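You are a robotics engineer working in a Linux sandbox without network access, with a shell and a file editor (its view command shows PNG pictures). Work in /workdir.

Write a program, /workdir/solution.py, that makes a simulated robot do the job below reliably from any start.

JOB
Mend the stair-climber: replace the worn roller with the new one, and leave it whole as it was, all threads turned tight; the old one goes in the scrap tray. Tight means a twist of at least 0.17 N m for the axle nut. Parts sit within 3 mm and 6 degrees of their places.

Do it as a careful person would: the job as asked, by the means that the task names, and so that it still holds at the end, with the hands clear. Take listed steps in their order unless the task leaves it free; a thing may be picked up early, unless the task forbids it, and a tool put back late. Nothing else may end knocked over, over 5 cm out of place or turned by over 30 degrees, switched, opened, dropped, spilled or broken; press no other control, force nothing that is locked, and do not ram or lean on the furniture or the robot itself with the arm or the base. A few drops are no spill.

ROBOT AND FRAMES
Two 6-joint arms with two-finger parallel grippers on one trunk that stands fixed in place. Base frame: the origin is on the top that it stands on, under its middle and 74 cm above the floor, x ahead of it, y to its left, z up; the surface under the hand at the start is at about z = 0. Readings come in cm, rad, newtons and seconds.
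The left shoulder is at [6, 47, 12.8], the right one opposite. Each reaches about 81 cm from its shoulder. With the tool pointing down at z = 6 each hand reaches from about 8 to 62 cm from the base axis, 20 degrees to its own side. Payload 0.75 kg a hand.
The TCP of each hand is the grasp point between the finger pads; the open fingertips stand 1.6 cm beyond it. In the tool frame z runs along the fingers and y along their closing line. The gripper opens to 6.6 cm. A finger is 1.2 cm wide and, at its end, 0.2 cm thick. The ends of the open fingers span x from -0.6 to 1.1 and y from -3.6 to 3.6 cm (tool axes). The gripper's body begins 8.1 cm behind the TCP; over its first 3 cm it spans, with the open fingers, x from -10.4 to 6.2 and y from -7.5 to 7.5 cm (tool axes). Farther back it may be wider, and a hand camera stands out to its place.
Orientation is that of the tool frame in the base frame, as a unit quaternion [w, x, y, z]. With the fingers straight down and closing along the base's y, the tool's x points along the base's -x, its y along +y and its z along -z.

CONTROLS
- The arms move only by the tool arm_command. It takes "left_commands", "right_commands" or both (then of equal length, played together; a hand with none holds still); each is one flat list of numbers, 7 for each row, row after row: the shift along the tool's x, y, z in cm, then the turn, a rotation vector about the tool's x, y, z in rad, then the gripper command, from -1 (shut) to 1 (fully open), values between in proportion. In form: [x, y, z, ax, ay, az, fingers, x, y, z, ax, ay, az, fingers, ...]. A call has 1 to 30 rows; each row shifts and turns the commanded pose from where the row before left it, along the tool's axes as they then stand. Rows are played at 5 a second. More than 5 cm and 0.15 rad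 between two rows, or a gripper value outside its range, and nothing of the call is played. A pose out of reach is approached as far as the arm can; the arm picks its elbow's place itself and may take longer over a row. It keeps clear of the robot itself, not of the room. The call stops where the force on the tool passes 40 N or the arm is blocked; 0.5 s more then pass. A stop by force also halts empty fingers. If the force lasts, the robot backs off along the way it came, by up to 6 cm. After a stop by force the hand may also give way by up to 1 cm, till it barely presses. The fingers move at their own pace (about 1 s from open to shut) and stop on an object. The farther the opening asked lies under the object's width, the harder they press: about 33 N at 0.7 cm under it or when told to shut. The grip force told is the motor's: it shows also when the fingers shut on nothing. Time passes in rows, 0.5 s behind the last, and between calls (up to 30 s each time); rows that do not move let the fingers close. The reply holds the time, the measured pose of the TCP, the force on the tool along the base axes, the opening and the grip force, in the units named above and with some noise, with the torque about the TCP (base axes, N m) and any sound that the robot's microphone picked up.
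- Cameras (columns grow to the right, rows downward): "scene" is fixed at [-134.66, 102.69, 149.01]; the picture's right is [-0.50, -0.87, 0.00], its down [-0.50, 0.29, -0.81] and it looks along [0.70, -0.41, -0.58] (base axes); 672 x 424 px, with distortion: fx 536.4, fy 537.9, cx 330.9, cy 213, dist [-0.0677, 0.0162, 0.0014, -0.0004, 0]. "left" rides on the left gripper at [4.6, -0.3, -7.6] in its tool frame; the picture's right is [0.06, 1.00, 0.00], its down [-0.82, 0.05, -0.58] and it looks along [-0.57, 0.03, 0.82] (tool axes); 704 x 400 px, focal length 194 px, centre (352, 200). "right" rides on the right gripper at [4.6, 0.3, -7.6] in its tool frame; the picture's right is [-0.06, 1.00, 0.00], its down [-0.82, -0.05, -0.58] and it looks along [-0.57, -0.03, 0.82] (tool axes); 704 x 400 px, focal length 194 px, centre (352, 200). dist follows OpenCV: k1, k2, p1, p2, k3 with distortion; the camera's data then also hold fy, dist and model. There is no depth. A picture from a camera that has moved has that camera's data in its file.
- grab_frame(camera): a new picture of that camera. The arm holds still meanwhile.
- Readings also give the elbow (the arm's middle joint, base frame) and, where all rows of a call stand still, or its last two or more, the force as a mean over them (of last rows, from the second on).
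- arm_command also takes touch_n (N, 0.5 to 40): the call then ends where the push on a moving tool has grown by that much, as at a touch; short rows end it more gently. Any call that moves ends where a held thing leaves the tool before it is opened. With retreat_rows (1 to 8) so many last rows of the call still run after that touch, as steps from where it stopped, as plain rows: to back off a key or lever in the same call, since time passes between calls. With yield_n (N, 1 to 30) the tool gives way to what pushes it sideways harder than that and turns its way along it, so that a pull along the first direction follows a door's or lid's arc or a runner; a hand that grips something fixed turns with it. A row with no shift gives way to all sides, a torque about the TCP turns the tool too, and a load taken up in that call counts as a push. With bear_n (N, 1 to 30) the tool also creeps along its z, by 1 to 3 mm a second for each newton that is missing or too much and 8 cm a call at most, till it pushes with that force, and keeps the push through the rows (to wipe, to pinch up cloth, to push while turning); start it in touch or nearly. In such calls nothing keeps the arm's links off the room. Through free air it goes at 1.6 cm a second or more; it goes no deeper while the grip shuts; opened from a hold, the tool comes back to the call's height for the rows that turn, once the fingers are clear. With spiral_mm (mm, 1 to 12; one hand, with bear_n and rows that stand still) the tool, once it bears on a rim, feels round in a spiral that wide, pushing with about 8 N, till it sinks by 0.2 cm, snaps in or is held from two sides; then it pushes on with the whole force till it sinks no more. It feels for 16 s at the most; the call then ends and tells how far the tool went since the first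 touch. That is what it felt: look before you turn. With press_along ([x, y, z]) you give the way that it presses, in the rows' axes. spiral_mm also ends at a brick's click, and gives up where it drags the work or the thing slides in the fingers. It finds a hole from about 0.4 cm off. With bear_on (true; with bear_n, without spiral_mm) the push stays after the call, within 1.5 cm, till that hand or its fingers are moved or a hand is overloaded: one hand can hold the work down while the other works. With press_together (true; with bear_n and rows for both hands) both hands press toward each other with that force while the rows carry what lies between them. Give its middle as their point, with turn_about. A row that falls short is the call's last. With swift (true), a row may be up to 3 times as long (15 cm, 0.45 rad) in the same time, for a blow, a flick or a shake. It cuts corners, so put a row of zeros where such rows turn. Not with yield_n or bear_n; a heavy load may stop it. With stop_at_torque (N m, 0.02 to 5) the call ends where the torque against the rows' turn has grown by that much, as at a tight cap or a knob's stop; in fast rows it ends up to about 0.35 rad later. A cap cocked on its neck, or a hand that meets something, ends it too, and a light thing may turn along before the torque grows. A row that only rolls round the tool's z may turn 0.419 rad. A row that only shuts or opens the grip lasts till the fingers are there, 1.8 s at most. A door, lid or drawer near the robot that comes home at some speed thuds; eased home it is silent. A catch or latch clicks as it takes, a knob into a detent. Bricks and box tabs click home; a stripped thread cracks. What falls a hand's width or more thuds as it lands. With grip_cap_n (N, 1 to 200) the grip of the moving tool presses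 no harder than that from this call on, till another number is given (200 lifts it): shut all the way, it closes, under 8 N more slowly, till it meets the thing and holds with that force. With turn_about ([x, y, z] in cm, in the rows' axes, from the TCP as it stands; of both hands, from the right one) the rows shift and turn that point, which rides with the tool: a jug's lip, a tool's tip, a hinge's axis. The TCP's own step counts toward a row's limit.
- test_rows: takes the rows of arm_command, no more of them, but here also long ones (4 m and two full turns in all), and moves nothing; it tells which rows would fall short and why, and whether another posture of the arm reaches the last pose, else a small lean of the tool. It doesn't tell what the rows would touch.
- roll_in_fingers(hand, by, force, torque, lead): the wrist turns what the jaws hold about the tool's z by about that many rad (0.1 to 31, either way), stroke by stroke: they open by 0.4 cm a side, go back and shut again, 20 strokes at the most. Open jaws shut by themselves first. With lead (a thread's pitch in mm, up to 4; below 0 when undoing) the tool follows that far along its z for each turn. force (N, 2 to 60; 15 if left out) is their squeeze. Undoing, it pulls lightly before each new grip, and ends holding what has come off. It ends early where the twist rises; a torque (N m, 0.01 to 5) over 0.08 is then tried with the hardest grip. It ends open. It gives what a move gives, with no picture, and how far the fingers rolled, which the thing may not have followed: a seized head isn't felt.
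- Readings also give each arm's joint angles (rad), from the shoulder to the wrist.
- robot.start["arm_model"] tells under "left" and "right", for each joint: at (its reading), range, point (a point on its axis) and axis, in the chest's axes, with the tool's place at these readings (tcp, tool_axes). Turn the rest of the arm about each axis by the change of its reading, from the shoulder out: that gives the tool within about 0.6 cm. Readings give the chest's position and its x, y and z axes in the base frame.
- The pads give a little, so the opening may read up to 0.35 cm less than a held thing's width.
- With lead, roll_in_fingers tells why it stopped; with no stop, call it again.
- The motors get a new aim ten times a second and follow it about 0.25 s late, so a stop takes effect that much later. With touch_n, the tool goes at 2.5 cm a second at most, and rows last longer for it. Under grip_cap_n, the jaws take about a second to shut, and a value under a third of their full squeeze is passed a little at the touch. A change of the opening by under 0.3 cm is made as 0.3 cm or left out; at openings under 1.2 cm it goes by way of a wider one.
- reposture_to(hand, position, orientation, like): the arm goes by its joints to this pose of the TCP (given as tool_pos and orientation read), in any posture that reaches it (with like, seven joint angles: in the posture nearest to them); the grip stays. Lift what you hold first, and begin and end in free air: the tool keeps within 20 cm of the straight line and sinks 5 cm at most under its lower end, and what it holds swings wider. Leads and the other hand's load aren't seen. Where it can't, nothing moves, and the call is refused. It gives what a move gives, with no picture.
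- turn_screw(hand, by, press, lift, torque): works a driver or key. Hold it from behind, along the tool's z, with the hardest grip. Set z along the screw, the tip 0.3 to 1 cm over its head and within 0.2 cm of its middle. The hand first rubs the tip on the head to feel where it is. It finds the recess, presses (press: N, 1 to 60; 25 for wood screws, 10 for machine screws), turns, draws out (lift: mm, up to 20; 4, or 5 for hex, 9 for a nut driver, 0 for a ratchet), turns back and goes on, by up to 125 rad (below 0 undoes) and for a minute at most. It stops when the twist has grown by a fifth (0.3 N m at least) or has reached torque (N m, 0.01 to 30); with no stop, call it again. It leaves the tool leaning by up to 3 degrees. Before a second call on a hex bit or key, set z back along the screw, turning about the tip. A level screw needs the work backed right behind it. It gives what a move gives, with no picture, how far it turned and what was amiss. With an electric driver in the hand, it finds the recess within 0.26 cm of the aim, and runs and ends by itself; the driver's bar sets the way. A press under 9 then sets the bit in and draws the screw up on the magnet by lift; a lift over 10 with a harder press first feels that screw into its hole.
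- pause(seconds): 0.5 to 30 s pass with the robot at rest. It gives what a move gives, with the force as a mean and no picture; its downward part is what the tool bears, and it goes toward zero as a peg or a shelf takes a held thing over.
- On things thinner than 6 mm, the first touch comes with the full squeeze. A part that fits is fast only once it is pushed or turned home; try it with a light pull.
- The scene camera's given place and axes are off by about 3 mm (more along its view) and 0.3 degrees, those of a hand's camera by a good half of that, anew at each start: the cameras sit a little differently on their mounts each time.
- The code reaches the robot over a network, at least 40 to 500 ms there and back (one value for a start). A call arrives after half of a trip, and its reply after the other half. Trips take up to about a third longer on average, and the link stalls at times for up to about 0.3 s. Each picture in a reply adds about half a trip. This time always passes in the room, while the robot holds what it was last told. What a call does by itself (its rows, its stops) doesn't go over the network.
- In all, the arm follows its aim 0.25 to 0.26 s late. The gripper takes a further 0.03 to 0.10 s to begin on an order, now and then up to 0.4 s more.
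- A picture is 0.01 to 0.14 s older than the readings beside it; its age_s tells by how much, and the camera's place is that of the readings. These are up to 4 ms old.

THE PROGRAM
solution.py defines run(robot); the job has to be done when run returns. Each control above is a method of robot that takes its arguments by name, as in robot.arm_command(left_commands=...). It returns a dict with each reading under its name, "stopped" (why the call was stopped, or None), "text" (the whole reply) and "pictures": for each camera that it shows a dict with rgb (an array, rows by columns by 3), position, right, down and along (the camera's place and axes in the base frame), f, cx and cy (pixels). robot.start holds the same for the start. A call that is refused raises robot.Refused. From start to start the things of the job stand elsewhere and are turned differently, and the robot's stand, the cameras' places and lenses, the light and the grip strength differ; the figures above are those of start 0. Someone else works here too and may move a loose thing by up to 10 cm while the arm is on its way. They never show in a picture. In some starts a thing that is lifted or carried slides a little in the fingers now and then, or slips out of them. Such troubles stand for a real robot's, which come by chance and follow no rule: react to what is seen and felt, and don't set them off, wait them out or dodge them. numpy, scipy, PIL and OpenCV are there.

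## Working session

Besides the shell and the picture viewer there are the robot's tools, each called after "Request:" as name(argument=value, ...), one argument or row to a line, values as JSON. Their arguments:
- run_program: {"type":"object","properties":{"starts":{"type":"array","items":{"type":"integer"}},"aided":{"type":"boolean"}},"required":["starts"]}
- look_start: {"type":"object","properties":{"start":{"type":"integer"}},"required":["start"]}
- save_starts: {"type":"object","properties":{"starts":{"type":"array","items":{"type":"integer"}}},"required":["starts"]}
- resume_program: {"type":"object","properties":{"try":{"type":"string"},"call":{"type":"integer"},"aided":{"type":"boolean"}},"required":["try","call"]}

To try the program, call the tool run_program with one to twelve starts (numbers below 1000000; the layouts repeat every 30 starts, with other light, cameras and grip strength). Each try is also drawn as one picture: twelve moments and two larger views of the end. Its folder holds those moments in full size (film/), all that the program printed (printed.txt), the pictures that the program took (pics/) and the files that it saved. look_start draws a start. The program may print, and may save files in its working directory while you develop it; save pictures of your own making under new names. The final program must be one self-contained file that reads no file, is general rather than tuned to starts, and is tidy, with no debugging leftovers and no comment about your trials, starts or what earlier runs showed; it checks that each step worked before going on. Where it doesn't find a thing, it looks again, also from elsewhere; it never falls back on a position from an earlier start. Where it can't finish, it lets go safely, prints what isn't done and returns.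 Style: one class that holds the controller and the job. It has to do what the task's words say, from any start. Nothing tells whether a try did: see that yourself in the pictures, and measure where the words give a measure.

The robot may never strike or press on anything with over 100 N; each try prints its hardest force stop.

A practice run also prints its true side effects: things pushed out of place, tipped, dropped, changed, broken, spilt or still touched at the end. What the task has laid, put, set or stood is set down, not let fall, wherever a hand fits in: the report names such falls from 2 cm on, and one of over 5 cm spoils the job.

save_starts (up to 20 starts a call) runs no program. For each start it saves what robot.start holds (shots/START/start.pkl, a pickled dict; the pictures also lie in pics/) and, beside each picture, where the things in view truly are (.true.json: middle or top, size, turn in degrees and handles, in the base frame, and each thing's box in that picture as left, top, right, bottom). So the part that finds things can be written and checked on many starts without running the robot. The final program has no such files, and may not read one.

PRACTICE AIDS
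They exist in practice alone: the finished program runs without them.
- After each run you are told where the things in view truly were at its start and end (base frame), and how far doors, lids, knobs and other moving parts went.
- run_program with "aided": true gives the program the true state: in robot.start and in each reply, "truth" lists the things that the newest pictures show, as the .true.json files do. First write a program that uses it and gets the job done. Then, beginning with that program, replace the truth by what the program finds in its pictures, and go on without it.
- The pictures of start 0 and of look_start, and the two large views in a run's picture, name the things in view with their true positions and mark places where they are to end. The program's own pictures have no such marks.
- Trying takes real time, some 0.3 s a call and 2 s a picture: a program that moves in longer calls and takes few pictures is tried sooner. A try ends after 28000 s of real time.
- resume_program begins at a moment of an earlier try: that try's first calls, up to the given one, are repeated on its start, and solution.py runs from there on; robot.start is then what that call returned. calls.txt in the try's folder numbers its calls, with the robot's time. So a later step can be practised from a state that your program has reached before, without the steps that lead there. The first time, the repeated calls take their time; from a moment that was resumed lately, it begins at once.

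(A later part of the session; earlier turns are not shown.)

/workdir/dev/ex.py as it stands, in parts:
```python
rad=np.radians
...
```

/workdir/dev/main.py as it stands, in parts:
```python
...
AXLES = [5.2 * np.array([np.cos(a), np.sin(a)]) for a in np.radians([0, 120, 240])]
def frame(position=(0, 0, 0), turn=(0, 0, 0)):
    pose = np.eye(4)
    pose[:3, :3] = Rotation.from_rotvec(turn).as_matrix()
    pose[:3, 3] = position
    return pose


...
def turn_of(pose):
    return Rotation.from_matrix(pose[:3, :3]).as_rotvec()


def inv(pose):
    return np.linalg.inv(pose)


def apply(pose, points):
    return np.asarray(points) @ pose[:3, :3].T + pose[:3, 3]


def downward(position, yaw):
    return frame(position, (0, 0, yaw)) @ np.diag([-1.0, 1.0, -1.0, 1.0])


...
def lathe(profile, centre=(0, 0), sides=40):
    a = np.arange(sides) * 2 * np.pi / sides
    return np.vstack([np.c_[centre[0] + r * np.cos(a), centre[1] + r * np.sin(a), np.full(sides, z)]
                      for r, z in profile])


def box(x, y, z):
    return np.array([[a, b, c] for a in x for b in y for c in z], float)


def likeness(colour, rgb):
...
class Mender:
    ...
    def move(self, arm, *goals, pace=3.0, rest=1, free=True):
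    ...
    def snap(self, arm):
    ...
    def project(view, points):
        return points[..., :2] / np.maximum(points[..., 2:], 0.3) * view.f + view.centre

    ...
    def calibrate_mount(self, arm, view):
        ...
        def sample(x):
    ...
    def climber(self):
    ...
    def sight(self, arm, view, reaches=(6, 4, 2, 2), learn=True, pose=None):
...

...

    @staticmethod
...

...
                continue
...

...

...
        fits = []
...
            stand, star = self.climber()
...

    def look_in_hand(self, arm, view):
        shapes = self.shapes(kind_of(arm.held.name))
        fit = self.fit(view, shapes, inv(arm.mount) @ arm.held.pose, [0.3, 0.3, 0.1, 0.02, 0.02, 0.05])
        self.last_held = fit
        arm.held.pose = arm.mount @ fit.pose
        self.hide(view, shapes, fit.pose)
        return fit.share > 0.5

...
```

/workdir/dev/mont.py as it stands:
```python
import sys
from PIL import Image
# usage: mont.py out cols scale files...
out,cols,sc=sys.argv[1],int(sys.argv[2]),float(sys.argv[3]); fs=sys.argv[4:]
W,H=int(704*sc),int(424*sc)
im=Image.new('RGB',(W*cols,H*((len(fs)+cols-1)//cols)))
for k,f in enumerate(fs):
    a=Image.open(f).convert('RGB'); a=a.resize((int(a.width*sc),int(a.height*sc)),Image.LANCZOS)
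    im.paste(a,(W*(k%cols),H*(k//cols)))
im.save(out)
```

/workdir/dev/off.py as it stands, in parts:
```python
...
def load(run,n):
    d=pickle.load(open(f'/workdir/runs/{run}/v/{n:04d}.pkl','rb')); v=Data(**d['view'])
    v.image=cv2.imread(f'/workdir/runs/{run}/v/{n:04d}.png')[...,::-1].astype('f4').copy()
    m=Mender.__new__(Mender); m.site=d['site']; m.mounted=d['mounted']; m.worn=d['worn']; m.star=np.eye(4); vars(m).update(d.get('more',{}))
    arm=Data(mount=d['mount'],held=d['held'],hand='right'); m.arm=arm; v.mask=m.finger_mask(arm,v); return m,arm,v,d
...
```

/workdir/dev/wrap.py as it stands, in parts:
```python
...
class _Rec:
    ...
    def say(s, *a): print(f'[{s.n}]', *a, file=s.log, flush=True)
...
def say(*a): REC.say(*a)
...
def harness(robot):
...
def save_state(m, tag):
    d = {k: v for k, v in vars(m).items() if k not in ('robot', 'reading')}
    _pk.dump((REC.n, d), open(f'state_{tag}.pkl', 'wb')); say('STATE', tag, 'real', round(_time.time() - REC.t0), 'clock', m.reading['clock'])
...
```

```bash
cd /workdir && cut -c1-900 runs/015_start0/log.txt | sed 's/np.float64//g'
```

```text
[170]    look True 0.84 [-0.15 -0.01  2.05] True 0.71 269 [-0.05  0.2   0.19]
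[176]    look True 0.92 [-0.16 -0.02  2.07] True 0.74 285 [0.03 0.05 0.04]
[176] near part mm [ 0.46 -1.06  8.05] tilt [0.07 0.17] lag [-2  7 -6 11 10 -4] F [-0.1, 1.8, 3.2] Tz -0.02 w 2.37
[177] lower -0.21 part mm [ 0.81 -1.3   5.97] tilt [0.2 0.4] lag [ 0 13 -7 10 11 -2] F [-0.9, -1.8, 6.0] Tz 0.02 w 2.37
[178] lower -0.03 part mm [ 0.76 -1.59  5.65] tilt [0.08 0.56] lag [-2 18 -7 13 10 -3] F [-1.1, -7.5, 7.9] Tz 0.03 w 2.37
[179]    look True 0.88 [-0.18 -0.01  2.08] True 0.77 298 [ 0.23  0.35 -0.09]
[179] contact part mm [-0.67 -0.16  4.87] tilt [-0.23  0.14] lag [-2 18 -7 13 10 -3] F [-1.1, -7.5, 7.9] Tz 0.03 w 2.37
[180] turned 4.5 tip [-2.59 -4.41  8.02] ax [ 0.58 -0.36] lag [-4 12 -5  3 17  2] F [-2.3, -1.3, 3.6] Tz 0.04 w 2.34 32.5
[184] ([14.0, -14.7, 8.5], -100.0, 1)
[188] turned 9.0 tip [-2.63 -4.4   8.01] ax [ 0.49 -0.42] lag [-2 -7 -6  9  4 11] F [0.3, 2.4, -0.3] Tz -0.01 w 2.37 32.5
[190] ([14.0, -14.5, 8.6], 4.0, 1)
[194] turned 13.5 tip [-2.63 -4.38  8.04] ax [ 0.54 -0.34] lag [-3 -6 -6 10  5  1] F [2.5, 2.6, -1.0] Tz -0.02 w 2.31 32.7
[196] ([14.0, -14.5, 8.5], 105.0, 1)
[200] turned 18.0 tip [-2.63 -4.37  8.03] ax [ 0.56 -0.2 ] lag [-3 -5 -8  9  8  1] F [-0.2, 2.2, 1.1] Tz 0.01 w 2.37 33.1
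[202] ([14.0, -14.5, 8.4], -153.0, 1)
[206] turned 22.5 tip [-2.62 -4.41  8.08] ax [ 0.52 -0.29] lag [-2 -4 -7  9  5 11] F [0.7, 2.9, 1.9] Tz -0.03 w 2.31 32.9
[208] ([14.0, -14.5, 8.3], -50.0, 1)
[212] turned 27.0 tip [-2.62 -4.38  8.07] ax [ 0.5  -0.24] lag [-1 -5 -7  8  5  8] F [0.3, 3.3, -0.3] Tz 0.0 w 2.37 33.2
[214] ([14.0, -14.5, 8.3], 51.0, 1)
[262] [((27.1), 0.06, 6), ((27.2), 0.03, 2), ((27.3), 0.05, 1), ((27.4), 0.05, 1), ((27.5), 0.02, -1), ((27.6), 0.06, 3), ((27.7), 0.07, 2), ((27.8), 0.01, 2), ((27.9), 0.07, 4), ((28.0), -0.01, 2), ((28.1), 0.07, -3), ((28.2), 0.0, -2), ((28.3), 0.03, -2), ((28.4), 0.06, 1), ((28.5), 0.07, -2), ((28.6), 0.02, 1), ((28.7), 0.06, 6), ((28.8), 0.05, 1), ((28.9), 0.1, 5), ((29.0), 0.07, 4), ((29.1), 0.07, 5), ((29.2), 0.05, 1), ((29.3), 0.07, 9), ((29.4), 0.07, 5), ((29.5), 0.07, 6), ((29.6), 0.06, 5), ((29.7), 0.05, 4), ((29.8), 0.08, 6), ((29.9), 0.04, 6), ((30.0), 0.04, 4), ((30.1), 
[262] slow tip [-2.6  -4.38  8.1 ] ax [ 0.62 -0.23] lag [-2 -4 -7 11  5  3] F [0.2, 1.6, 0.6] Tz 0.04 w 2.37 33.4
[264] ([14.0, -14.5, 8.2], 154.0, 1)
[294] [((31.6), 0.01, -2), ((31.7), 0.02, -2), ((31.8), 0.04, -1), ((31.9), 0.05, 3), ((32.0), 0.05, 3), ((32.1), 0.07, 5), ((32.2), 0.07, 1), ((32.3), 0.06, -2), ((32.4), 0.04, -3), ((32.5), 0.0, 0), ((32.6), 0.06, 4), ((32.7), 0.09, 4), ((32.8), 0.04, 0), ((32.9), 0.02, 2), ((33.0), 0.06, 1), ((33.1), 0.07, 6), ((33.2), 0.07, 2), ((33.3), 0.06, 7), ((33.4), 0.09, 1), ((33.5), 0.04, 6), ((33.6), 0.05, 4), ((33.7), 0.1, 3), ((33.8), 0.11, 8), ((33.9), 0.19, 12), ((34.0), 0.24, 19), ((34.1), 0.3, 18), ((34.2), 0.39, 29)]
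[294] slow tip [-2.78 -4.33  8.11] ax [ 0.29 -0.12] lag [-3 -4 -6  3  4 29] F [-1.5, 3.7, 0.1] Tz 0.39 w 2.31 32.8
[296] ([13.9, -14.4, 8.1], 0.0, 1)
[296] STATE snug real 377 clock 374.2
[298] 1.116 1.093 0.29 2.31
[300] 1.136 1.11 0.38 2.31
[302] 1.156 1.134 0.37 2.34
[304] 1.176 1.147 0.37 2.34
[306] 1.196 1.166 0.38 2.34
[308] 1.216 1.197 0.39 2.34
[310] 1.236 1.21 0.46 2.34
[312] 1.256 1.231 0.45 2.34
[313] ([13.8, -14.4, 8.1], -8.0, 0) [([17.8, -10.0, 5.4], -92.0, 0)]
[315] 1.276 1.25 0.43 2.34
[317] 1.296 1.269 0.45 2.34
[319] 1.316 1.285 0.43 2.34
[321] 1.336 1.316 0.41 2.34
[323] 1.356 1.33 0.49 2.34
[325] 1.376 1.342 0.5 2.34
[327] 1.396 1.375 0.37 2.34
[329] 1.416 1.387 0.48 2.34
[330] ([13.8, -14.4, 8.1], -13.0, 1) [([17.8, -10.0, 5.4], -92.0, 1)]
[332] 1.436 1.411 0.45 2.34
[334] 1.456 1.426 0.47 2.37
[336] 1.476 1.448 0.44 2.37
[338] 1.496 1.475 0.35 2.37
[340] 1.516 1.497 0.38 2.37
[342] 1.536 1.518 0.34 2.37
[344] 1.556 1.532 0.37 2.37
[346] 1.576 1.566 0.18 2.34
[347] ([13.8, -14.4, 8.1], -15.0, 1) [([17.8, -10.0, 5.4], -92.0, 1)]
[349] 1.596 1.578 0.32 2.34
[351] 1.616 1.597 0.41 2.34
[353] 1.636 1.626 0.34 2.34
[355] 1.656 1.634 0.4 2.34
[357] 1.676 1.658 0.31 2.31
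[359] 1.696 1.681 0.31 2.31
[361] 1.716 1.698 0.26 2.31
[363] 1.736 1.723 0.33 2.28
[364] ([13.9, -14.5, 8.1], -16.0, 1) [([17.8, -10.1, 5.4], -91.0, 1)]
[366] 1.756 1.739 0.29 2.28
[368] 1.776 1.761 0.28 2.28
[370] 1.796 1.78 0.38 2.28
[372] 1.816 1.801 0.37 2.28
[374] 1.836 1.818 0.34 2.28
[376] 1.856 1.838 0.38 2.28
[378] 1.876 1.858 0.39 2.28
[380] 1.896 1.885 0.26 2.25
[381] ([14.1, -14.6, 8.1], -16.0, 1) [([17.8, -10.0, 5.4], -89.0, 1)]
[383] 1.916 1.897 0.35 2.25
[385] 1.936 1.916 0.4 2.25
[387] 1.956 1.933 0.43 2.25
[389] 1.976 1.948 0.51 2.25
[391] 1.996 1.963 0.54 2.25
[393] 2.016 1.984 0.6 2.25
[395] 2.036 2.0 0.65 2.25
[397] 2.056 2.044 0.26 2.16
[398] ([14.1, -14.7, 8.1], -19.0, 0) [([17.8, -10.0, 5.4], -88.0, 0)]
[400] 2.076 2.064 0.31 2.13
[402] 2.096 2.082 0.26 2.13
[404] 2.116 2.099 0.32 2.13
[406] 2.136 2.121 0.31 2.1
[408] 2.156 2.136 0.34 2.1
[410] 2.176 2.158 0.37 2.1
[412] 2.196 2.183 0.31 2.07
[414] 2.216 2.194 0.37 2.07
[415] ([14.1, -14.7, 8.1], -21.0, 1) [([17.8, -10.0, 5.4], -88.0, 1)]
[417] 2.236 2.217 0.34 2.07
[419] 2.256 2.236 0.41 2.07
[421] 2.276 2.255 0.39 2.07
[423] 2.296 2.27 0.44 2.07
[425] 2.316 2.293 0.46 2.07
[427] 2.336 2.314 0.45 2.07
[429] 2.356 2.335 0.5 2.04
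[431] 2.376 2.351 0.53 2.04
[432] ([13.9, -14.6, 8.1], -26.0, 1) [([17.8, -10.1, 5.5], -90.0, 1)]
[434] 2.396 2.366 0.56 2.04
[436] 2.416 2.405 0.29 1.89
[438] 2.436 2.426 0.33 1.86
[440] 2.456 2.442 0.29 1.86
[442] 2.476 2.463 0.33 1.83
[444] 2.496 2.478 0.33 1.8
```

```bash
cd /workdir
python3 - <<'E'
s=open('dev/main.py').read()
s=s.replace('''    def look_in_hand(''','''    def sample(self, view, picture, points):
        points = apply(inv(view.camera), points)
        u, v = np.moveaxis(np.round(np.clip(self.project(view, points), -9, 999)).astype(int), -1, 0)
        rows, columns = view.mask.shape
        seen = (points[..., 2] > 1) & (u >= 0) & (u < columns) & (v >= 0) & (v < rows)
        u, v = u * seen, v * seen
        return picture[v, u], seen & (view.mask[v, u] == 0)

    @staticmethod
    def beneath(view, pixels, height):
        rays = np.c_[(np.atleast_2d(pixels) - view.centre) / view.f, np.ones(len(np.atleast_2d(pixels)))]
        rays, eye = rays @ view.camera[:3, :3].T, view.camera[:3, 3]
        return eye + rays * (height - eye[2]) / np.minimum(rays[:, 2:], -0.05)

    def find_climber(self, arm, view):
        alike = {colour: cv2.blur(likeness(colour, view.image), (3, 3)) for colour in ("red", "yellow", "orange", "blue")}
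        _, _, sizes, centres = cv2.connectedComponentsWithStats(((alike["red"] > 0.5) & (view.mask == 0)).astype(np.uint8))
        corners = box((-4.6, 4.6), (-4.6, 4.6), (0.68,))
        nuts = [lathe([(0.7, 8.8)], axle, 6) for axle in AXLES]
        tyres = [lathe([(2.4, 5.6)], axle, 12) for axle in AXLES]
        guesses = []
        for size, centre in zip(sizes[1:, 4], centres[1:]):
            cap = self.beneath(view, centre, 10.4)[0]
            if not 0.3 < size / (np.pi * (1.4 * view.f / apply(inv(view.camera), cap)[2]) ** 2) < 3:
                continue
            for yaw in np.radians(np.arange(-180, 180, 6)):
                site = frame((*cap[:2], 0), (0, 0, yaw))

                def share(colour, points):
                    values, seen = self.sample(view, alike[colour], apply(site, points))
                    return (values * seen).mean()

                orange = [share("orange", tyre) for tyre in tyres]
                score = sum(share("yellow", nut) for nut in nuts) + sum(orange) - 2 * min(orange) + share("blue", corners)
                guesses.append((score, site, int(np.argmin(orange))))
        fits = []
        for score, site, self.worn in sorted(guesses, key=lambda guess: -guess[0])[:8]:
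            stand, star = self.climber()
            fit = self.fit(view, stand + star, inv(view.camera) @ site, [1, 1, 1, 0.1, 0.1, 0.1], (8, 5, 3, 2))
            fits.append((fit.count if score > 1.5 and fit.share > 0.5 else 0, site, self.worn, fit.pose, score, fit.share))
        self.last_guesses = fits
        if not fits:
            return False
        count, self.site, self.worn, pose, _, _ = max(fits, key=lambda fit: fit[0])
        return count > 0 and self.sight(arm, view, (3, 2), pose=pose)

    def look_in_hand(''')
open('dev/main.py','w').write(s)
E
cat > dev/e9.py <<'E'
def run(robot):
    robot=harness(robot); m=Mender(robot); R=m.arms['right']; L=m.arms['left']
    T={t['name']:t for t in robot.start['truth']}; H=np.array(T['hub cap']['centre']); H[2]=0
    m.move(L,downward((24,47,26),0))
    m.move(R,downward((19,-22,27),rad(55)),rest=2)
    v=m.snap(R); say(m.calibrate_mount(R,v),R.mount[:3,3]-R.given_mount[:3,3]); v=m.snap(R)
    ok=m.find_climber(R,v); say('FOUND',ok,[(g[0],round(g[4],1),round(g[5],2),round(np.degrees(turn_of(g[1])[2]))) for g in m.last_guesses])
    if ok: say('site',m.site[:2,3]-H[:2],np.degrees(turn_of(m.site)[2]),m.worn)
    if not ok or np.linalg.norm(m.site[:2,3]-H[:2])>3: return
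    H=m.site[:3,3].copy()
    for p,y in [(H+(0,0,19),74),(H+(0,0,15),130),(H+(0,-6,15),74),(H+(0,0,15),20),(H+(-2,4,24),-10),((17,-18,27),0),((15,-18,27),170)]:
        R.fix=np.eye(4); m.move(R,downward(p,rad(y)),rest=2); v=m.snap(R)
        say(m.sight(R,v,(10,7,4,2,2)),round(m.last_fit.share,2),m.last_fit.count,np.degrees(R.errors),R.fix[:3,3],m.site[:2,3])
    R.fix=np.eye(4); save_state(m,'cal')
E
cat dev/main.py dev/wrap.py dev/ex.py dev/e9.py > solution.py; python3 - <<'E'
import pickle,numpy as np
P=[]
for s in range(40):
    d=pickle.load(open(f'/workdir/shots/{s}/start.pkl','rb')); P.append(d['right_tool_pos']+d['left_tool_pos'])
P=np.array(P); print(P.min(0),P.max(0))
L=pickle.load(open('/workdir/dev/layouts.pkl','rb')); print(type(L), L[0] if not isinstance(L,dict) else list(L.items())[0])
E
```

```text
[ 24.65 -42.52  26.09  28.21   2.09  25.77] [ 39.89 -12.43  37.16  39.73  47.06  32.61]
<class 'dict'> (0, {'inner star plate': {'name': 'inner star plate', 'centre': [17.8, -10.0, 5.4], 'size': [11.6, 10.4, 4.8], 'yaw': -90.0, 'tilt': 0, 'foot_top_z': [3.0, 7.8], 'box': [375, 233, 382, 239]}, 'trolley roller': {'name': 'trolley roller', 'centre': [21.7, -10.0, 4.7], 'size': [5.6, 5.5, 2.0], 'yaw': -90.0, 'tilt': 0, 'foot_top_z': [3.7, 5.7], 'box': [363, 223, 372, 233]}, 'roller': {'name': 'roller', 'centre': [2.6, -14.3, 1.0], 'size': [5.6, 5.5, 2.0], 'yaw': -66.0, 'tilt': 0, 'foot_top_z': [0.0, 2.0], 'box': [395, 250, 408, 261]}, 'outer star plate': {'name': 'outer star plate', 'centre': [17.8, -10.0, 7.5], 'size': [11.5, 10.4, 1.5], 'yaw': -90.0, 'tilt': 0, 'foot_top_z': [6.7, 8.2], 'box': [367, 223, 385, 239]}, 'axle nut': {'name': 'axle nut', 'centre': [21.7, -10.0, 8.0], 'size': [2.5, 2.5, 1.6], 'yaw': -90.0, 'tilt': 0, 'foot_top_z': [7.2, 8.8], 'box':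 [367, 219, 373, 224]}, 'hub cap': {'name': 'hub cap', 'centre': [16.5, -10.0, 10.2], 'size': [2.8, 2.8, 1.8], 'yaw': -90.0, 'tilt': 0, 'foot_top_z': [9.3, 11.1], 'box': [373, 222, 380, 227]}, 'worn roller': {'name': 'worn roller', 'centre': [13.9, -14.5, 4.7], 'size': [5.6, 5.5, 2.0], 'yaw': -90.0, 'tilt': 0, 'foot_top_z': [3.7, 5.7], 'box': [381, 232, 394, 239]}, 'scrap': {'name': 'scrap', 'top': [19.5, 19.9, 0.4], 'size': [16.4, 11.4], 'yaw': -85.0}, 'climber leaflet': {'name': 'climber leaflet', 'centre': [40.4, -21.1, 13.3], 'size': [42.0, 19.3, 26.5], 'yaw': -85.0, 'tilt': 0, 'foot_top_z': [0.0, 26.5], 'box': [320, 147, 412, 233]}, 'scrap tray': {'name': 'scrap tray', 'centre': [19.5, 19.9, 1.5], 'size': [17.0, 12.0, 3.0], 'yaw': -85.0, 'tilt': 0, 'foot_top_z': [0.0, 3.0], 'box': [290, 242, 337, 274]}, 'hub collar': {'name': 'hub collar', 'centre': [16.5, -10.0, 8.7], 'size': [3.0, 3.0, 1.0], 'yaw': -90.0, 'tilt': 0, 'foot_top_z': [8.2, 9.2], 'box': [400, 222, 411, 229]}})
```

Request:
run_program(
  starts=[0,1,2,3,4,5,6,7,8,9,10,11],
  aided=true,
)

```text
start 0: the program ran to its end; ended at 6 s after 4 calls; force stops 0; side effects: none; picture: runs/016_start0/film.png
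truly, at the start (base frame, cm): inner star plate middle [17.8, -10.0, 5.4], turned -90.0 degrees; trolley roller middle [21.7, -10.0, 4.7], turned -90.0 degrees; trolley roller middle [13.9, -5.5, 4.7], turned -90.0 degrees; roller middle [2.6, -14.3, 1.0], turned -66.0 degrees; outer star plate middle [17.8, -10.0, 7.5], turned -90.0 degrees; axle nut middle [21.7, -10.0, 8.0], turned -90.0 degrees; axle nut middle [13.9, -5.5, 8.0], turned -90.0 degrees; hub cap middle [16.5, -10.0, 10.2], turned -90.0 degrees; worn roller middle [13.9, -14.5, 4.7], turned -90.0 degrees; scrap top [19.5, 19.9, 0.4], turned -85.0 degrees; climber leaflet middle [40.4, -21.1, 13.3], turned -85.0 degrees; scrap tray middle [19.5, 19.9, 1.5], turned -85.0 degrees
truly, at the end (base frame, cm): inner star plate middle [17.8, -10.0, 5.4], turned -90.0 degrees; trolley roller middle [21.7, -10.0, 4.7], turned -90.0 degrees; trolley roller middle [13.9, -5.5, 4.7], turned -90.0 degrees; roller middle [2.6, -14.3, 1.0], turned -66.0 degrees; outer star plate middle [17.8, -10.0, 7.5], turned -90.0 degrees; hub collar middle [16.5, -10.0, 8.7], turned -90.0 degrees; axle nut middle [21.7, -10.0, 8.0], turned -90.0 degrees; axle nut middle [13.9, -5.5, 8.0], turned -90.0 degrees; axle nut middle [13.9, -14.5, 8.0], turned -90.0 degrees; hub cap middle [16.5, -10.0, 10.2], turned -90.0 degrees; worn roller middle [13.9, -14.5, 4.7], turned -90.0 degrees; scrap top [19.5, 19.9, 0.4], turned -85.0 degrees; climber leaflet middle [40.4, -21.1, 13.3], turned -85.0 degrees; scrap tray middle [19.5, 19.9, 1.5], turned -85.0 degrees

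start 1: the program ran to its end; ended at 31 s after 18 calls; force stops 0; side effects: none; picture: runs/016_start1/film.png
truly, at the start (base frame, cm): inner star plate middle [27.8, -10.0, 5.4], turned -90.0 degrees; trolley roller middle [31.7, -10.0, 4.7], turned -90.0 degrees; brass spacer middle [31.7, -10.0, 6.2], turned -90.0 degrees; trolley roller middle [23.9, -5.5, 4.7], turned -90.0 degrees; roller middle [22.1, -29.3, 1.0], turned 121.0 degrees; outer star plate middle [27.8, -10.0, 7.5], turned -90.0 degrees; hub collar middle [26.5, -10.0, 8.7], turned -90.0 degrees; axle nut middle [31.7, -10.0, 8.0], turned -90.0 degrees; axle nut middle [23.9, -5.5, 8.0], turned -90.0 degrees; axle nut middle [23.9, -14.5, 8.0], turned -90.0 degrees; hub cap middle [26.5, -10.0, 10.2], turned -90.0 degrees; worn roller middle [23.9, -14.5, 4.7], turned -90.0 degrees; scrap top [14.1, 14.9, 0.4], turned -124.0 degrees; climber leaflet middle [48.9, 3.5, 13.3], turned -82.0 degrees; scrap tray middle [14.1, 14.9, 1.5], turned -124.0 degrees
truly, at the end (base frame, cm): inner star plate middle [27.8, -10.0, 5.4], turned -90.0 degrees; trolley roller middle [31.7, -10.0, 4.7], turned -90.0 degrees; brass spacer middle [31.7, -10.0, 6.2], turned -90.0 degrees; trolley roller middle [23.9, -5.5, 4.7], turned -90.0 degrees; roller middle [22.1, -29.3, 1.0], turned 121.0 degrees; outer star plate middle [27.8, -10.0, 7.5], turned -90.0 degrees; hub collar middle [26.5, -10.0, 8.7], turned -90.0 degrees; axle nut middle [31.7, -10.0, 8.0], turned -90.0 degrees; axle nut middle [23.9, -5.5, 8.0], turned -90.0 degrees; axle nut middle [23.9, -14.5, 8.0], turned -90.0 degrees; hub cap middle [26.5, -10.0, 10.2], turned -90.0 degrees; worn roller middle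 [23.9, -14.5, 4.7], turned -90.0 degrees; scrap top [14.1, 14.9, 0.4], turned -124.0 degrees; scrap tray middle [14.1, 14.9, 1.5], turned -124.0 degrees; climber leaflet middle [48.9, 3.5, 13.3], turned -82.0 degrees

start 2: the program ran to its end; ended at 37 s after 18 calls; force stops 0; side effects: none; picture: runs/016_start2/film.png
truly, at the start (base frame, cm): inner star plate middle [27.8, -10.0, 5.4], turned -90.0 degrees; trolley roller middle [31.7, -10.0, 4.7], turned -90.0 degrees; trolley roller middle [23.9, -5.5, 4.7], turned -90.0 degrees; roller middle [17.0, -18.3, 1.0], turned -169.0 degrees; outer star plate middle [27.8, -10.0, 7.5], turned -90.0 degrees; hub collar middle [26.5, -10.0, 8.7], turned -90.0 degrees; axle nut middle [31.7, -10.0, 8.0], turned -90.0 degrees; axle nut middle [23.9, -5.5, 8.0], turned -90.0 degrees; axle nut middle [23.9, -14.5, 8.0], turned -90.0 degrees; hub cap middle [26.5, -10.0, 10.2], turned -90.0 degrees; worn roller middle [23.9, -14.5, 4.7], turned -90.0 degrees; scrap top [18.1, 10.9, 0.4], turned -102.0 degrees; scrap tray middle [18.1, 10.9, 1.5], turned -102.0 degrees; climber leaflet middle [53.8, -3.4, 13.3], turned -79.0 degrees
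truly, at the end (base frame, cm): inner star plate middle [27.8, -10.0, 5.4], turned -90.0 degrees; trolley roller middle [31.7, -10.0, 4.7], turned -90.0 degrees; trolley roller middle [23.9, -5.5, 4.7], turned -90.0 degrees; roller middle [17.0, -18.3, 1.0], turned -169.0 degrees; outer star plate middle [27.8, -10.0, 7.5], turned -90.0 degrees; hub collar middle [26.5, -10.0, 8.7], turned -90.0 degrees; axle nut middle [31.7, -10.0, 8.0], turned -90.0 degrees; axle nut middle [23.9, -5.5, 8.0], turned -90.0 degrees; axle nut middle [23.9, -14.5, 8.0], turned -90.0 degrees; hub cap middle [26.5, -10.0, 10.2], turned -90.0 degrees; worn roller middle [23.9, -14.5, 4.7], turned -90.0 degrees; scrap top [18.1, 10.9, 0.4], turned -102.0 degrees; scrap tray middle [18.1, 10.9, 1.5], turned -102.0 degrees

start 3: the program ran to its end; ended at 30 s after 18 calls; force stops 0; side effects: none; picture: runs/016_start3/film.png
truly, at the start (base frame, cm): inner star plate middle [12.8, -5.0, 5.4], turned -90.0 degrees; trolley roller middle [16.7, -5.0, 4.7], turned -90.0 degrees; trolley roller middle [8.9, -0.5, 4.7], turned -90.0 degrees; roller middle [6.8, -16.9, 1.0], turned 81.0 degrees; outer star plate middle [12.8, -5.0, 7.5], turned -90.0 degrees; hub collar middle [11.5, -5.0, 8.7], turned -90.0 degrees; axle nut middle [16.7, -5.0, 8.0], turned -90.0 degrees; axle nut middle [8.9, -0.5, 8.0], turned -90.0 degrees; axle nut middle [8.9, -9.5, 8.0], turned -90.0 degrees; hub cap middle [11.5, -5.0, 10.2], turned -90.0 degrees; worn roller middle [8.9, -9.5, 4.7], turned -90.0 degrees; scrap top [7.0, 16.4, 0.4], turned -61.0 degrees; climber leaflet middle [38.0, 2.0, 13.3], turned -99.0 degrees; scrap tray middle [7.0, 16.4, 1.5], turned -61.0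 degrees
truly, at the end (base frame, cm): inner star plate middle [12.8, -5.0, 5.4], turned -90.0 degrees; trolley roller middle [16.7, -5.0, 4.7], turned -90.0 degrees; trolley roller middle [8.9, -0.5, 4.7], turned -90.0 degrees; roller middle [6.8, -16.9, 1.0], turned 81.0 degrees; outer star plate middle [12.8, -5.0, 7.5], turned -90.0 degrees; hub collar middle [11.5, -5.0, 8.7], turned -90.0 degrees; axle nut middle [16.7, -5.0, 8.0], turned -90.0 degrees; axle nut middle [8.9, -0.5, 8.0], turned -90.0 degrees; axle nut middle [8.9, -9.5, 8.0], turned -90.0 degrees; hub cap middle [11.5, -5.0, 10.2], turned -90.0 degrees; worn roller middle [8.9, -9.5, 4.7], turned -90.0 degrees; scrap top [7.0, 16.4, 0.4], turned -61.0 degrees; climber leaflet middle [38.0, 2.0, 13.3], turned -99.0 degrees; scrap tray middle [7.0, 16.4, 1.5], turned -61.0 degrees

start 4: the program ran to its end; ended at 8 s after 4 calls; force stops 0; side effects: none; picture: runs/016_start4/film.png
truly, at the start (base frame, cm): inner star plate middle [17.8, -10.0, 5.4], turned -90.0 degrees; trolley roller middle [21.7, -10.0, 4.7], turned -90.0 degrees; brass spacer middle [21.7, -10.0, 6.2], turned -90.0 degrees; trolley roller middle [13.9, -5.5, 4.7], turned -90.0 degrees; brass spacer middle [13.9, -5.5, 6.2], turned -90.0 degrees; roller middle [6.7, -14.6, 1.0], turned -25.0 degrees; brass spacer middle [13.9, -14.5, 6.2], turned -90.0 degrees; outer star plate middle [17.8, -10.0, 7.5], turned -90.0 degrees; hub collar middle [16.5, -10.0, 8.7], turned -90.0 degrees; axle nut middle [21.7, -10.0, 8.0], turned -90.0 degrees; axle nut middle [13.9, -5.5, 8.0], turned -90.0 degrees; axle nut middle [13.9, -14.5, 8.0], turned -90.0 degrees; hub cap middle [16.5, -10.0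, 10.2], turned -90.0 degrees; worn roller middle [13.9, -14.5, 4.7], turned -90.0 degrees; scrap top [20.2, 16.3, 0.4], turned -97.0 degrees; climber leaflet middle [45.4, 2.4, 13.3], turned -86.0 degrees
truly, at the end (base frame, cm): inner star plate middle [17.8, -10.0, 5.4], turned -90.0 degrees; trolley roller middle [21.7, -10.0, 4.7], turned -90.0 degrees; brass spacer middle [21.7, -10.0, 6.2], turned -90.0 degrees; trolley roller middle [13.9, -5.5, 4.7], turned -90.0 degrees; brass spacer middle [13.9, -5.5, 6.2], turned -90.0 degrees; roller middle [6.7, -14.6, 1.0], turned -25.0 degrees; brass spacer middle [13.9, -14.5, 6.2], turned -90.0 degrees; outer star plate middle [17.8, -10.0, 7.5], turned -90.0 degrees; hub collar middle [16.5, -10.0, 8.7], turned -90.0 degrees; axle nut middle [21.7, -10.0, 8.0], turned -90.0 degrees; axle nut middle [13.9, -5.5, 8.0], turned -90.0 degrees; axle nut middle [13.9, -14.5, 8.0], turned -90.0 degrees; hub cap middle [16.5, -10.0, 10.2], turned -90.0 degrees; worn roller middle [13.9, -14.5, 4.7], turned -90.0 degrees; scrap top [20.2, 16.3, 0.4], turned -97.0 degrees; climber leaflet middle [45.4, 2.4, 13.3], turned -86.0 degrees

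start 5: the program ran to its end; ended at 30 s after 18 calls; force stops 0; side effects: none; picture: runs/016_start5/film.png
truly, at the start (base frame, cm): inner star plate middle [27.8, -10.0, 5.4], turned -90.0 degrees; trolley roller middle [31.7, -10.0, 4.7], turned -90.0 degrees; brass spacer middle [31.7, -10.0, 6.2], turned -90.0 degrees; trolley roller middle [23.9, -5.5, 4.7], turned -90.0 degrees; roller middle [21.8, -22.1, 1.0], turned -175.0 degrees; outer star plate middle [27.8, -10.0, 7.5], turned -90.0 degrees; hub collar middle [26.5, -10.0, 8.7], turned -90.0 degrees; axle nut middle [31.7, -10.0, 8.0], turned -90.0 degrees; axle nut middle [23.9, -5.5, 8.0], turned -90.0 degrees; axle nut middle [23.9, -14.5, 8.0], turned -90.0 degrees; hub cap middle [26.5, -10.0, 10.2], turned -90.0 degrees; worn roller middle [23.9, -14.5, 4.7], turned -90.0 degrees; scrap top [16.5, 16.9, 0.4], turned -115.0 degrees; climber leaflet middle [47.8, -8.4, 13.3], turned -87.0 degrees; scrap tray middle [16.5, 16.9, 1.5], turned -115.0 degrees
truly, at the end (base frame, cm): inner star plate middle [27.8, -10.0, 5.4], turned -90.0 degrees; trolley roller middle [31.7, -10.0, 4.7], turned -90.0 degrees; brass spacer middle [31.7, -10.0, 6.2], turned -90.0 degrees; trolley roller middle [23.9, -5.5, 4.7], turned -90.0 degrees; roller middle [21.8, -22.1, 1.0], turned -175.0 degrees; outer star plate middle [27.8, -10.0, 7.5], turned -90.0 degrees; hub collar middle [26.5, -10.0, 8.7], turned -90.0 degrees; axle nut middle [31.7, -10.0, 8.0], turned -90.0 degrees; axle nut middle [23.9, -5.5, 8.0], turned -90.0 degrees; axle nut middle [23.9, -14.5, 8.0], turned -90.0 degrees; hub cap middle [26.5, -10.0, 10.2], turned -90.0 degrees; worn roller middle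 [23.9, -14.5, 4.7], turned -90.0 degrees; scrap top [16.5, 16.9, 0.4], turned -115.0 degrees; climber leaflet middle [47.8, -8.4, 13.3], turned -87.0 degrees; scrap tray middle [16.5, 16.9, 1.5], turned -115.0 degrees

start 6: the program ran to its end; ended at 8 s after 4 calls; force stops 0; side effects: none; picture: runs/016_start6/film.png
truly, at the start (base frame, cm): inner star plate middle [17.8, -10.0, 5.4], turned -90.0 degrees; trolley roller middle [21.7, -10.0, 4.7], turned -90.0 degrees; brass spacer middle [21.7, -10.0, 6.2], turned -90.0 degrees; trolley roller middle [13.9, -5.5, 4.7], turned -90.0 degrees; roller middle [5.7, -26.7, 1.0], turned -85.0 degrees; outer star plate middle [17.8, -10.0, 7.5], turned -90.0 degrees; hub collar middle [16.5, -10.0, 8.7], turned -90.0 degrees; axle nut middle [21.7, -10.0, 8.0], turned -90.0 degrees; axle nut middle [13.9, -5.5, 8.0], turned -90.0 degrees; axle nut middle [13.9, -14.5, 8.0], turned -90.0 degrees; hub cap middle [16.5, -10.0, 10.2], turned -90.0 degrees; worn roller middle [13.9, -14.5, 4.7], turned -90.0 degrees; scrap top [19.3, 21.3, 0.4], turned -108.0 degrees; climber leaflet middle [43.5, 1.5, 13.3], turned -95.0 degrees; scrap tray middle [19.3, 21.3, 1.5], turned -108.0 degrees
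truly, at the end (base frame, cm): inner star plate middle [17.8, -10.0, 5.4], turned -90.0 degrees; trolley roller middle [21.7, -10.0, 4.7], turned -90.0 degrees; brass spacer middle [21.7, -10.0, 6.2], turned -90.0 degrees; trolley roller middle [13.9, -5.5, 4.7], turned -90.0 degrees; roller middle [5.7, -26.7, 1.0], turned -85.0 degrees; outer star plate middle [17.8, -10.0, 7.5], turned -90.0 degrees; hub collar middle [16.5, -10.0, 8.7], turned -90.0 degrees; axle nut middle [21.7, -10.0, 8.0], turned -90.0 degrees; axle nut middle [13.9, -5.5, 8.0], turned -90.0 degrees; axle nut middle [13.9, -14.5, 8.0], turned -90.0 degrees; hub cap middle [16.5, -10.0, 10.2], turned -90.0 degrees; worn roller middle [13.9, -14.5, 4.7], turned -90.0 degrees; scrap top [19.3, 21.3, 0.4], turned -108.0 degrees; scrap tray middle [19.3, 21.3, 1.5], turned -108.0 degrees; climber leaflet middle [43.5, 1.5, 13.3], turned -95.0 degrees

start 7: the program ran to its end; ended at 5 s after 4 calls; force stops 0; side effects: none; picture: runs/016_start7/film.png
truly, at the start (base frame, cm): inner star plate middle [17.8, -10.0, 5.4], turned -90.0 degrees; trolley roller middle [21.7, -10.0, 4.7], turned -90.0 degrees; trolley roller middle [13.9, -5.5, 4.7], turned -90.0 degrees; brass spacer middle [13.9, -5.5, 6.2], turned -90.0 degrees; roller middle [3.1, -23.5, 1.0], turned -178.0 degrees; outer star plate middle [17.8, -10.0, 7.5], turned -90.0 degrees; hub collar middle [16.5, -10.0, 8.7], turned -90.0 degrees; axle nut middle [21.7, -10.0, 8.0], turned -90.0 degrees; axle nut middle [13.9, -5.5, 8.0], turned -90.0 degrees; axle nut middle [13.9, -14.5, 8.0], turned -90.0 degrees; hub cap middle [16.5, -10.0, 10.2], turned -90.0 degrees; worn roller middle [13.9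, -14.5, 4.7], turned -90.0 degrees; scrap top [20.4, 16.3, 0.4], turned -76.0 degrees
truly, at the end (base frame, cm): inner star plate middle [17.8, -10.0, 5.4], turned -90.0 degrees; trolley roller middle [21.7, -10.0, 4.7], turned -90.0 degrees; trolley roller middle [13.9, -5.5, 4.7], turned -90.0 degrees; brass spacer middle [13.9, -5.5, 6.2], turned -90.0 degrees; roller middle [3.1, -23.5, 1.0], turned -178.0 degrees; outer star plate middle [17.8, -10.0, 7.5], turned -90.0 degrees; hub collar middle [16.5, -10.0, 8.7], turned -90.0 degrees; axle nut middle [21.7, -10.0, 8.0], turned -90.0 degrees; axle nut middle [13.9, -5.5, 8.0], turned -90.0 degrees; axle nut middle [13.9, -14.5, 8.0], turned -90.0 degrees; hub cap middle [16.5, -10.0, 10.2], turned -90.0 degrees; worn roller middle [13.9, -14.5, 4.7], turned -90.0 degrees; scrap top [20.4, 16.3, 0.4], turned -76.0 degrees; scrap tray middle [20.4, 16.3, 1.5], turned -76.0 degrees; climber leaflet middle [48.2, 0.2, 13.3], turned -84.0 degrees

start 8: the program ran to its end; ended at 27 s after 18 calls; force stops 0; side effects: none; picture: runs/016_start8/film.png
truly, at the start (base frame, cm): inner star plate middle [17.8, -10.0, 5.4], turned -90.0 degrees; trolley roller middle [21.7, -10.0, 4.7], turned -90.0 degrees; trolley roller middle [13.9, -5.5, 4.7], turned -90.0 degrees; roller middle [4.7, -20.6, 1.0], turned 58.0 degrees; outer star plate middle [17.8, -10.0, 7.5], turned -90.0 degrees; hub collar middle [16.5, -10.0, 8.7], turned -90.0 degrees; axle nut middle [21.7, -10.0, 8.0], turned -90.0 degrees; axle nut middle [13.9, -5.5, 8.0], turned -90.0 degrees; axle nut middle [13.9, -14.5, 8.0], turned -90.0 degrees; hub cap middle [16.5, -10.0, 10.2], turned -90.0 degrees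; worn roller middle [13.9, -14.5, 4.7], turned -90.0 degrees; scrap top [6.9, 16.1, 0.4], turned -99.0 degrees; climber leaflet middle [37.8, -3.7, 13.3], turned -96.0 degrees
truly, at the end (base frame, cm): inner star plate middle [17.8, -10.0, 5.4], turned -90.0 degrees; trolley roller middle [21.7, -10.0, 4.7], turned -90.0 degrees; trolley roller middle [13.9, -5.5, 4.7], turned -90.0 degrees; roller middle [4.7, -20.6, 1.0], turned 58.0 degrees; outer star plate middle [17.8, -10.0, 7.5], turned -90.0 degrees; hub collar middle [16.5, -10.0, 8.7], turned -90.0 degrees; axle nut middle [21.7, -10.0, 8.0], turned -90.0 degrees; axle nut middle [13.9, -5.5, 8.0], turned -90.0 degrees; axle nut middle [13.9, -14.5, 8.0], turned -90.0 degrees; hub cap middle [16.5, -10.0, 10.2], turned -90.0 degrees; worn roller middle [13.9, -14.5, 4.7], turned -90.0 degrees; scrap top [6.9, 16.1, 0.4], turned -99.0 degrees; climber leaflet middle [37.8, -3.7, 13.3], turned -96.0 degrees; scrap tray middle [6.9, 16.1, 1.5], turned -99.0 degrees

start 9: the program ran to its end; ended at 30 s after 18 calls; force stops 0; side effects: none; picture: runs/016_start9/film.png
truly, at the start (base frame, cm): inner star plate middle [22.8, -5.0, 5.4], turned -90.0 degrees; trolley roller middle [26.7, -5.0, 4.7], turned -90.0 degrees; trolley roller middle [18.9, -0.5, 4.7], turned -90.0 degrees; roller middle [33.0, -3.3, 1.0], turned 33.0 degrees; outer star plate middle [22.8, -5.0, 7.5], turned -90.0 degrees; hub collar middle [21.5, -5.0, 8.7], turned -90.0 degrees; axle nut middle [26.7, -5.0, 8.0], turned -90.0 degrees; axle nut middle [18.9, -0.5, 8.0], turned -90.0 degrees; axle nut middle [18.9, -9.5, 8.0], turned -90.0 degrees; hub cap middle [21.5, -5.0, 10.2], turned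 -90.0 degrees; worn roller middle [18.9, -9.5, 4.7], turned -90.0 degrees; scrap top [19.1, 26.8, 0.4], turned -67.0 degrees; climber leaflet middle [53.2, -1.3, 13.3], turned -95.0 degrees; scrap tray middle [19.1, 26.8, 1.5], turned -67.0 degrees
truly, at the end (base frame, cm): inner star plate middle [22.8, -5.0, 5.4], turned -90.0 degrees; trolley roller middle [26.7, -5.0, 4.7], turned -90.0 degrees; brass spacer middle [26.7, -5.0, 6.2], turned -90.0 degrees; trolley roller middle [18.9, -0.5, 4.7], turned -90.0 degrees; roller middle [33.0, -3.3, 1.0], turned 33.0 degrees; outer star plate middle [22.8, -5.0, 7.5], turned -90.0 degrees; hub collar middle [21.5, -5.0, 8.7], turned -90.0 degrees; axle nut middle [26.7, -5.0, 8.0], turned -90.0 degrees; axle nut middle [18.9, -0.5, 8.0], turned -90.0 degrees; axle nut middle [18.9, -9.5, 8.0], turned -90.0 degrees; hub cap middle [21.5, -5.0, 10.2], turned -90.0 degrees; worn roller middle [18.9, -9.5, 4.7], turned -90.0 degrees; scrap top [19.1, 26.8, 0.4], turned -67.0 degrees; scrap tray middle [19.1, 26.8, 1.5], turned -67.0 degrees

start 10: the program crashed; ended at 21 s after 12 calls; force stops 0; side effects: none; picture: runs/016_start10/film.png
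truly, at the start (base frame, cm): inner star plate middle [27.8, 0.0, 5.4], turned -90.0 degrees; trolley roller middle [31.7, 0.0, 4.7], turned -90.0 degrees; trolley roller middle [23.9, 4.5, 4.7], turned -90.0 degrees; roller middle [33.2, -26.2, 1.0], turned -150.0 degrees; outer star plate middle [27.8, 0.0, 7.5], turned -90.0 degrees; hub collar middle [26.5, 0.0, 8.7], turned -90.0 degrees; axle nut middle [31.7, 0.0, 8.0], turned -90.0 degrees; axle nut middle [23.9, 4.5, 8.0], turned -90.0 degrees; axle nut middle [23.9, -4.5, 8.0], turned -90.0 degrees; hub cap middle [26.5, 0.0, 10.2], turned -90.0 degrees; worn roller middle [23.9, -4.5, 4.7], turned -90.0 degrees; scrap top [17.9, 27.8, 0.4], turned -125.0 degrees; climber leaflet middle [51.2, 3.2, 13.3], turned -89.0 degrees; scrap tray middle [17.9, 27.8, 1.5], turned -125.0 degrees
truly, at the end (base frame, cm): inner star plate middle [27.8, 0.0, 5.4], turned -90.0 degrees; trolley roller middle [31.7, 0.0, 4.7], turned -90.0 degrees; trolley roller middle [23.9, 4.5, 4.7], turned -90.0 degrees; roller middle [33.2, -26.2, 1.0], turned -150.0 degrees; outer star plate middle [27.8, 0.0, 7.5], turned -90.0 degrees; hub collar middle [26.5, 0.0, 8.7], turned -90.0 degrees; axle nut middle [31.7, 0.0, 8.0], turned -90.0 degrees; axle nut middle [23.9, 4.5, 8.0], turned -90.0 degrees; axle nut middle [23.9, -4.5, 8.0], turned -90.0 degrees; hub cap middle [26.5, 0.0, 10.2], turned -90.0 degrees; worn roller middle [23.9, -4.5, 4.7], turned -90.0 degrees; scrap top [17.9, 27.8, 0.4], turned -125.0 degrees; climber leaflet middle [51.2, 3.2, 13.3], turned -89.0 degrees; scrap tray middle [17.9, 27.8, 1.5], turned -125.0 degrees
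Traceback (most recent call last):
  File "solution.py", line 682, in run
    R.fix=np.eye(4); m.move(R,downward(p,rad(y)),rest=2); v=m.snap(R)
                     ~~~~~~^^^^^^^^^^^^^^^^^^^^^^^^^^^^^
  File "solution.py", line 239, in move
    raise Trouble("a pose is out of reach")
<run_path>.Trouble: a pose is out of reach

start 11: the program ran to its end; ended at 36 s after 18 calls; force stops 0; side effects: none; picture: runs/016_start11/film.png
truly, at the start (base frame, cm): inner star plate middle [27.8, -10.0, 5.4], turned -90.0 degrees; trolley roller middle [31.7, -10.0, 4.7], turned -90.0 degrees; brass spacer middle [31.7, -10.0, 6.2], turned -90.0 degrees; trolley roller middle [23.9, -5.5, 4.7], turned -90.0 degrees; roller middle [30.7, -41.8, 1.0], turned -164.0 degrees; outer star plate middle [27.8, -10.0, 7.5], turned -90.0 degrees; hub collar middle [26.5, -10.0, 8.7], turned -90.0 degrees; axle nut middle [31.7, -10.0, 8.0], turned -90.0 degrees; axle nut middle [23.9, -5.5, 8.0], turned -90.0 degrees; axle nut middle [23.9, -14.5, 8.0], turned -90.0 degrees; hub cap middle [26.5, -10.0, 10.2], turned -90.0 degrees; worn roller middle [23.9, -14.5, 4.7], turned -90.0 degrees; scrap top [21.6, 10.2, 0.4], turned -59.0 degrees; climber leaflet middle [50.1, -6.8, 13.3], turned -89.0 degrees; scrap tray middle [21.6, 10.2, 1.5], turned -59.0 degrees
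truly, at the end (base frame, cm): inner star plate middle [27.8, -10.0, 5.4], turned -90.0 degrees; trolley roller middle [31.7, -10.0, 4.7], turned -90.0 degrees; brass spacer middle [31.7, -10.0, 6.2], turned -90.0 degrees; trolley roller middle [23.9, -5.5, 4.7], turned -90.0 degrees; roller middle [30.7, -41.8, 1.0], turned -164.0 degrees; outer star plate middle [27.8, -10.0, 7.5], turned -90.0 degrees; hub collar middle [26.5, -10.0, 8.7], turned -90.0 degrees; axle nut middle [31.7, -10.0, 8.0], turned -90.0 degrees; axle nut middle [23.9, -5.5, 8.0], turned -90.0 degrees; axle nut middle [23.9, -14.5, 8.0], turned -90.0 degrees; hub cap middle [26.5, -10.0, 10.2], turned -90.0 degrees; worn roller middle [23.9, -14.5, 4.7], turned -90.0 degrees; scrap top [21.6, 10.2, 0.4], turned -59.0 degrees; scrap tray middle [21.6, 10.2, 1.5], turned -59.0 degrees; climber leaflet middle [50.1, -6.8, 13.3], turned -89.0 degrees
```

```bash
cd /workdir && for s in 0 1 2 3 4 5 6 7 8 9 10 11; do echo "s$s $(grep -h 'FOUND\|site' runs/016_start$s/log.txt | sed 's/np.float[0-9]*//g' | cut -c1-130 | tr '\n' ' ')"; done; cut -c1-150 runs/016_start3/log.txt runs/016_start10/log.txt| tail -18; python3 dev/mont.py m.png 3 0.7 $(for s in 0 4 6 8 1 3 9 10 11; do echo runs/016_start$s/v/0004.png; done)
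```

```text
s0 [4] FOUND False [(0, (0.1), (0.11), -96), (0, (0.1), (0.07), 24), (0, (0.1), (0.06), 144), (0, (0.1), (0.09), -84), (0, (0.1), (0. 
s1 [4] FOUND True [(218, (4.7), (0.91), 0), (218, (4.2), (0.91), 6), (179, (4.0), (0.76), -120), (176, (4.0), (0.74), 120), (176, (3. [4] site [0.14 0.09] 0.6014874390911927 2 
s2 [4] FOUND True [(203, (3.9), (0.84), -6), (204, (3.7), (0.85), -12), (165, (3.6), (0.7), -126), (166, (3.6), (0.69), 114), (165, ( [4] site [ 2.26 -1.4 ] -7.12102483829701 2 
s3 [4] FOUND True [(168, (2.0), (0.86), 6), (168, (1.9), (0.86), 0), (145, (1.8), (0.71), -120), (148, (1.7), (0.69), 120), (144, (1. [4] site [-0.7  -0.56] 4.426018519128271 2 
s4 [4] FOUND False [(0, (0.4), (0.11), 12), (0, (0.4), (0.11), -168), (0, (0.4), (0.11), 18), (0, (0.4), (0.1), -162), (0, (0.4), (0. 
s5 [4] FOUND True [(192, (4.3), (0.81), 0), (191, (3.9), (0.81), -6), (153, (3.7), (0.64), 120), (150, (3.5), (0.65), -120), (153, (3 [4] site [-0.11  0.31] 0.23237907233388833 2 
s6 [4] FOUND False [(0, (0.2), (0.08), 6), (0, (0.2), (0.11), -126), (0, (0.2), (0.08), -6), (0, (0.2), (0.1), 114), (0, (0.2), (0.11 
s7 [4] FOUND False [(0, (1.5), (0.8), -6), (0, (1.4), (0.6), 114), (0, (1.3), (0.62), -126), (0, (1.3), (0.41), 120), (0, (1.2), (0.6 
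s8 [4] FOUND True [(126, (1.9), (0.62), 0), (126, (1.9), (0.62), 6), (130, (1.7), (0.66), -120), (126, (1.7), (0.62), 12), (0, (1.7), [4] site [0.22 0.22] -1.353678426265298 2 
s9 [4] FOUND True [(155, (3.3), (0.86), -6), (155, (3.2), (0.86), 0), (129, (3.0), (0.7), -126), (131, (2.8), (0.72), 114), (129, (2. [4] site [ 1.89 -0.92] -3.0790562729646 2 
s10 [4] FOUND True [(166, (4.0), (0.84), 6), (164, (3.9), (0.84), 0), (133, (3.5), (0.7), 126), (134, (3.5), (0.71), 120), (134, (3.5) [4] site [-1.79  0.21] 4.900533702389964 2 
s11 [4] FOUND True [(197, (3.8), (0.82), 0), (160, (3.7), (0.67), -120), (160, (3.6), (0.67), 120), (197, (3.5), (0.82), -6), (160, (3 [4] site [ 0.89 -0.61] 0.8405677684706606 2 
[3] True [ 0.31 -0.13 -0.31]
[4] FOUND True [(168, np.float32(2.0), np.float64(0.86), 6), (168, np.float32(1.9), np.float64(0.86), 0), (145, np.float32(1.8), np.float64(0.71), -12
[4] site [-0.7  -0.56] 4.426018519128271 2
[6] True 0.88 353 [ 0.97  0.75 -0.42  1.88 -3.68  2.71 -0.64  0.09] [-0.01  0.01 -0.  ] [11.45 -4.34]
[8] True 0.88 438 [ 0.41  0.77 -0.45  1.95 -3.65  2.66 -0.65  0.09] [-0.06 -0.02  0.03] [11.85 -4.39]
[10] True 0.93 341 [ 0.2   0.54 -0.32  1.93 -3.7   2.75 -0.54  0.11] [ 0.01 -0.01 -0.  ] [12.01 -4.45]
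[12] True 0.9 417 [ 0.1   0.45 -0.28  1.85 -3.68  2.78 -0.47  0.11] [ 0.08 -0.03 -0.07] [12.1 -4.5]
[14] True 0.94 307 [ 0.06 -0.11 -0.04  1.83 -3.66  2.89 -0.15  0.16] [ 0.04 -0.14 -0.01] [12.11 -4.65]
[16] True 0.9 339 [ 0.02  0.03 -0.07  1.83 -3.68  2.89 -0.27  0.21] [ 0.03 -0.07 -0.06] [12.14 -4.64]
[18] True 0.89 203 [-0.01 -0.2   0.04  1.87 -3.74  2.88 -0.17  0.26] [-0.09  0.08  0.11] [12.14 -4.67]
[18] STATE cal real 24 clock 29.5
[3] True [-0.04  0.16  0.14]
[4] FOUND True [(166, np.float32(4.0), np.float64(0.84), 6), (164, np.float32(3.9), np.float64(0.84), 0), (133, np.float32(3.5), np.float64(0.7), 126)
[4] site [-1.79  0.21] 4.900533702389964 2
[6] False 0.24 98 [ 0.77  0.08  0.06 -2.16 -0.03 -0.49  0.01  0.01] [0. 0. 0.] [24.71  0.21]
[8] False 0.13 72 [ 0.77  0.08  0.06 -2.16 -0.03 -0.49  0.01  0.01] [0. 0. 0.] [24.71  0.21]
[10] True 0.85 339 [ 1.66  1.35 -0.82 -2.14 -0.07  3.95 -0.3  -0.09] [ 0.03  0.13 -0.03] [25.89  0.53]
[12] True 0.89 437 [ 0.84  0.57 -0.41 -2.18 -0.1   4.02  0.09 -0.03] [ 0.01  0.   -0.02] [26.5   0.01]
```

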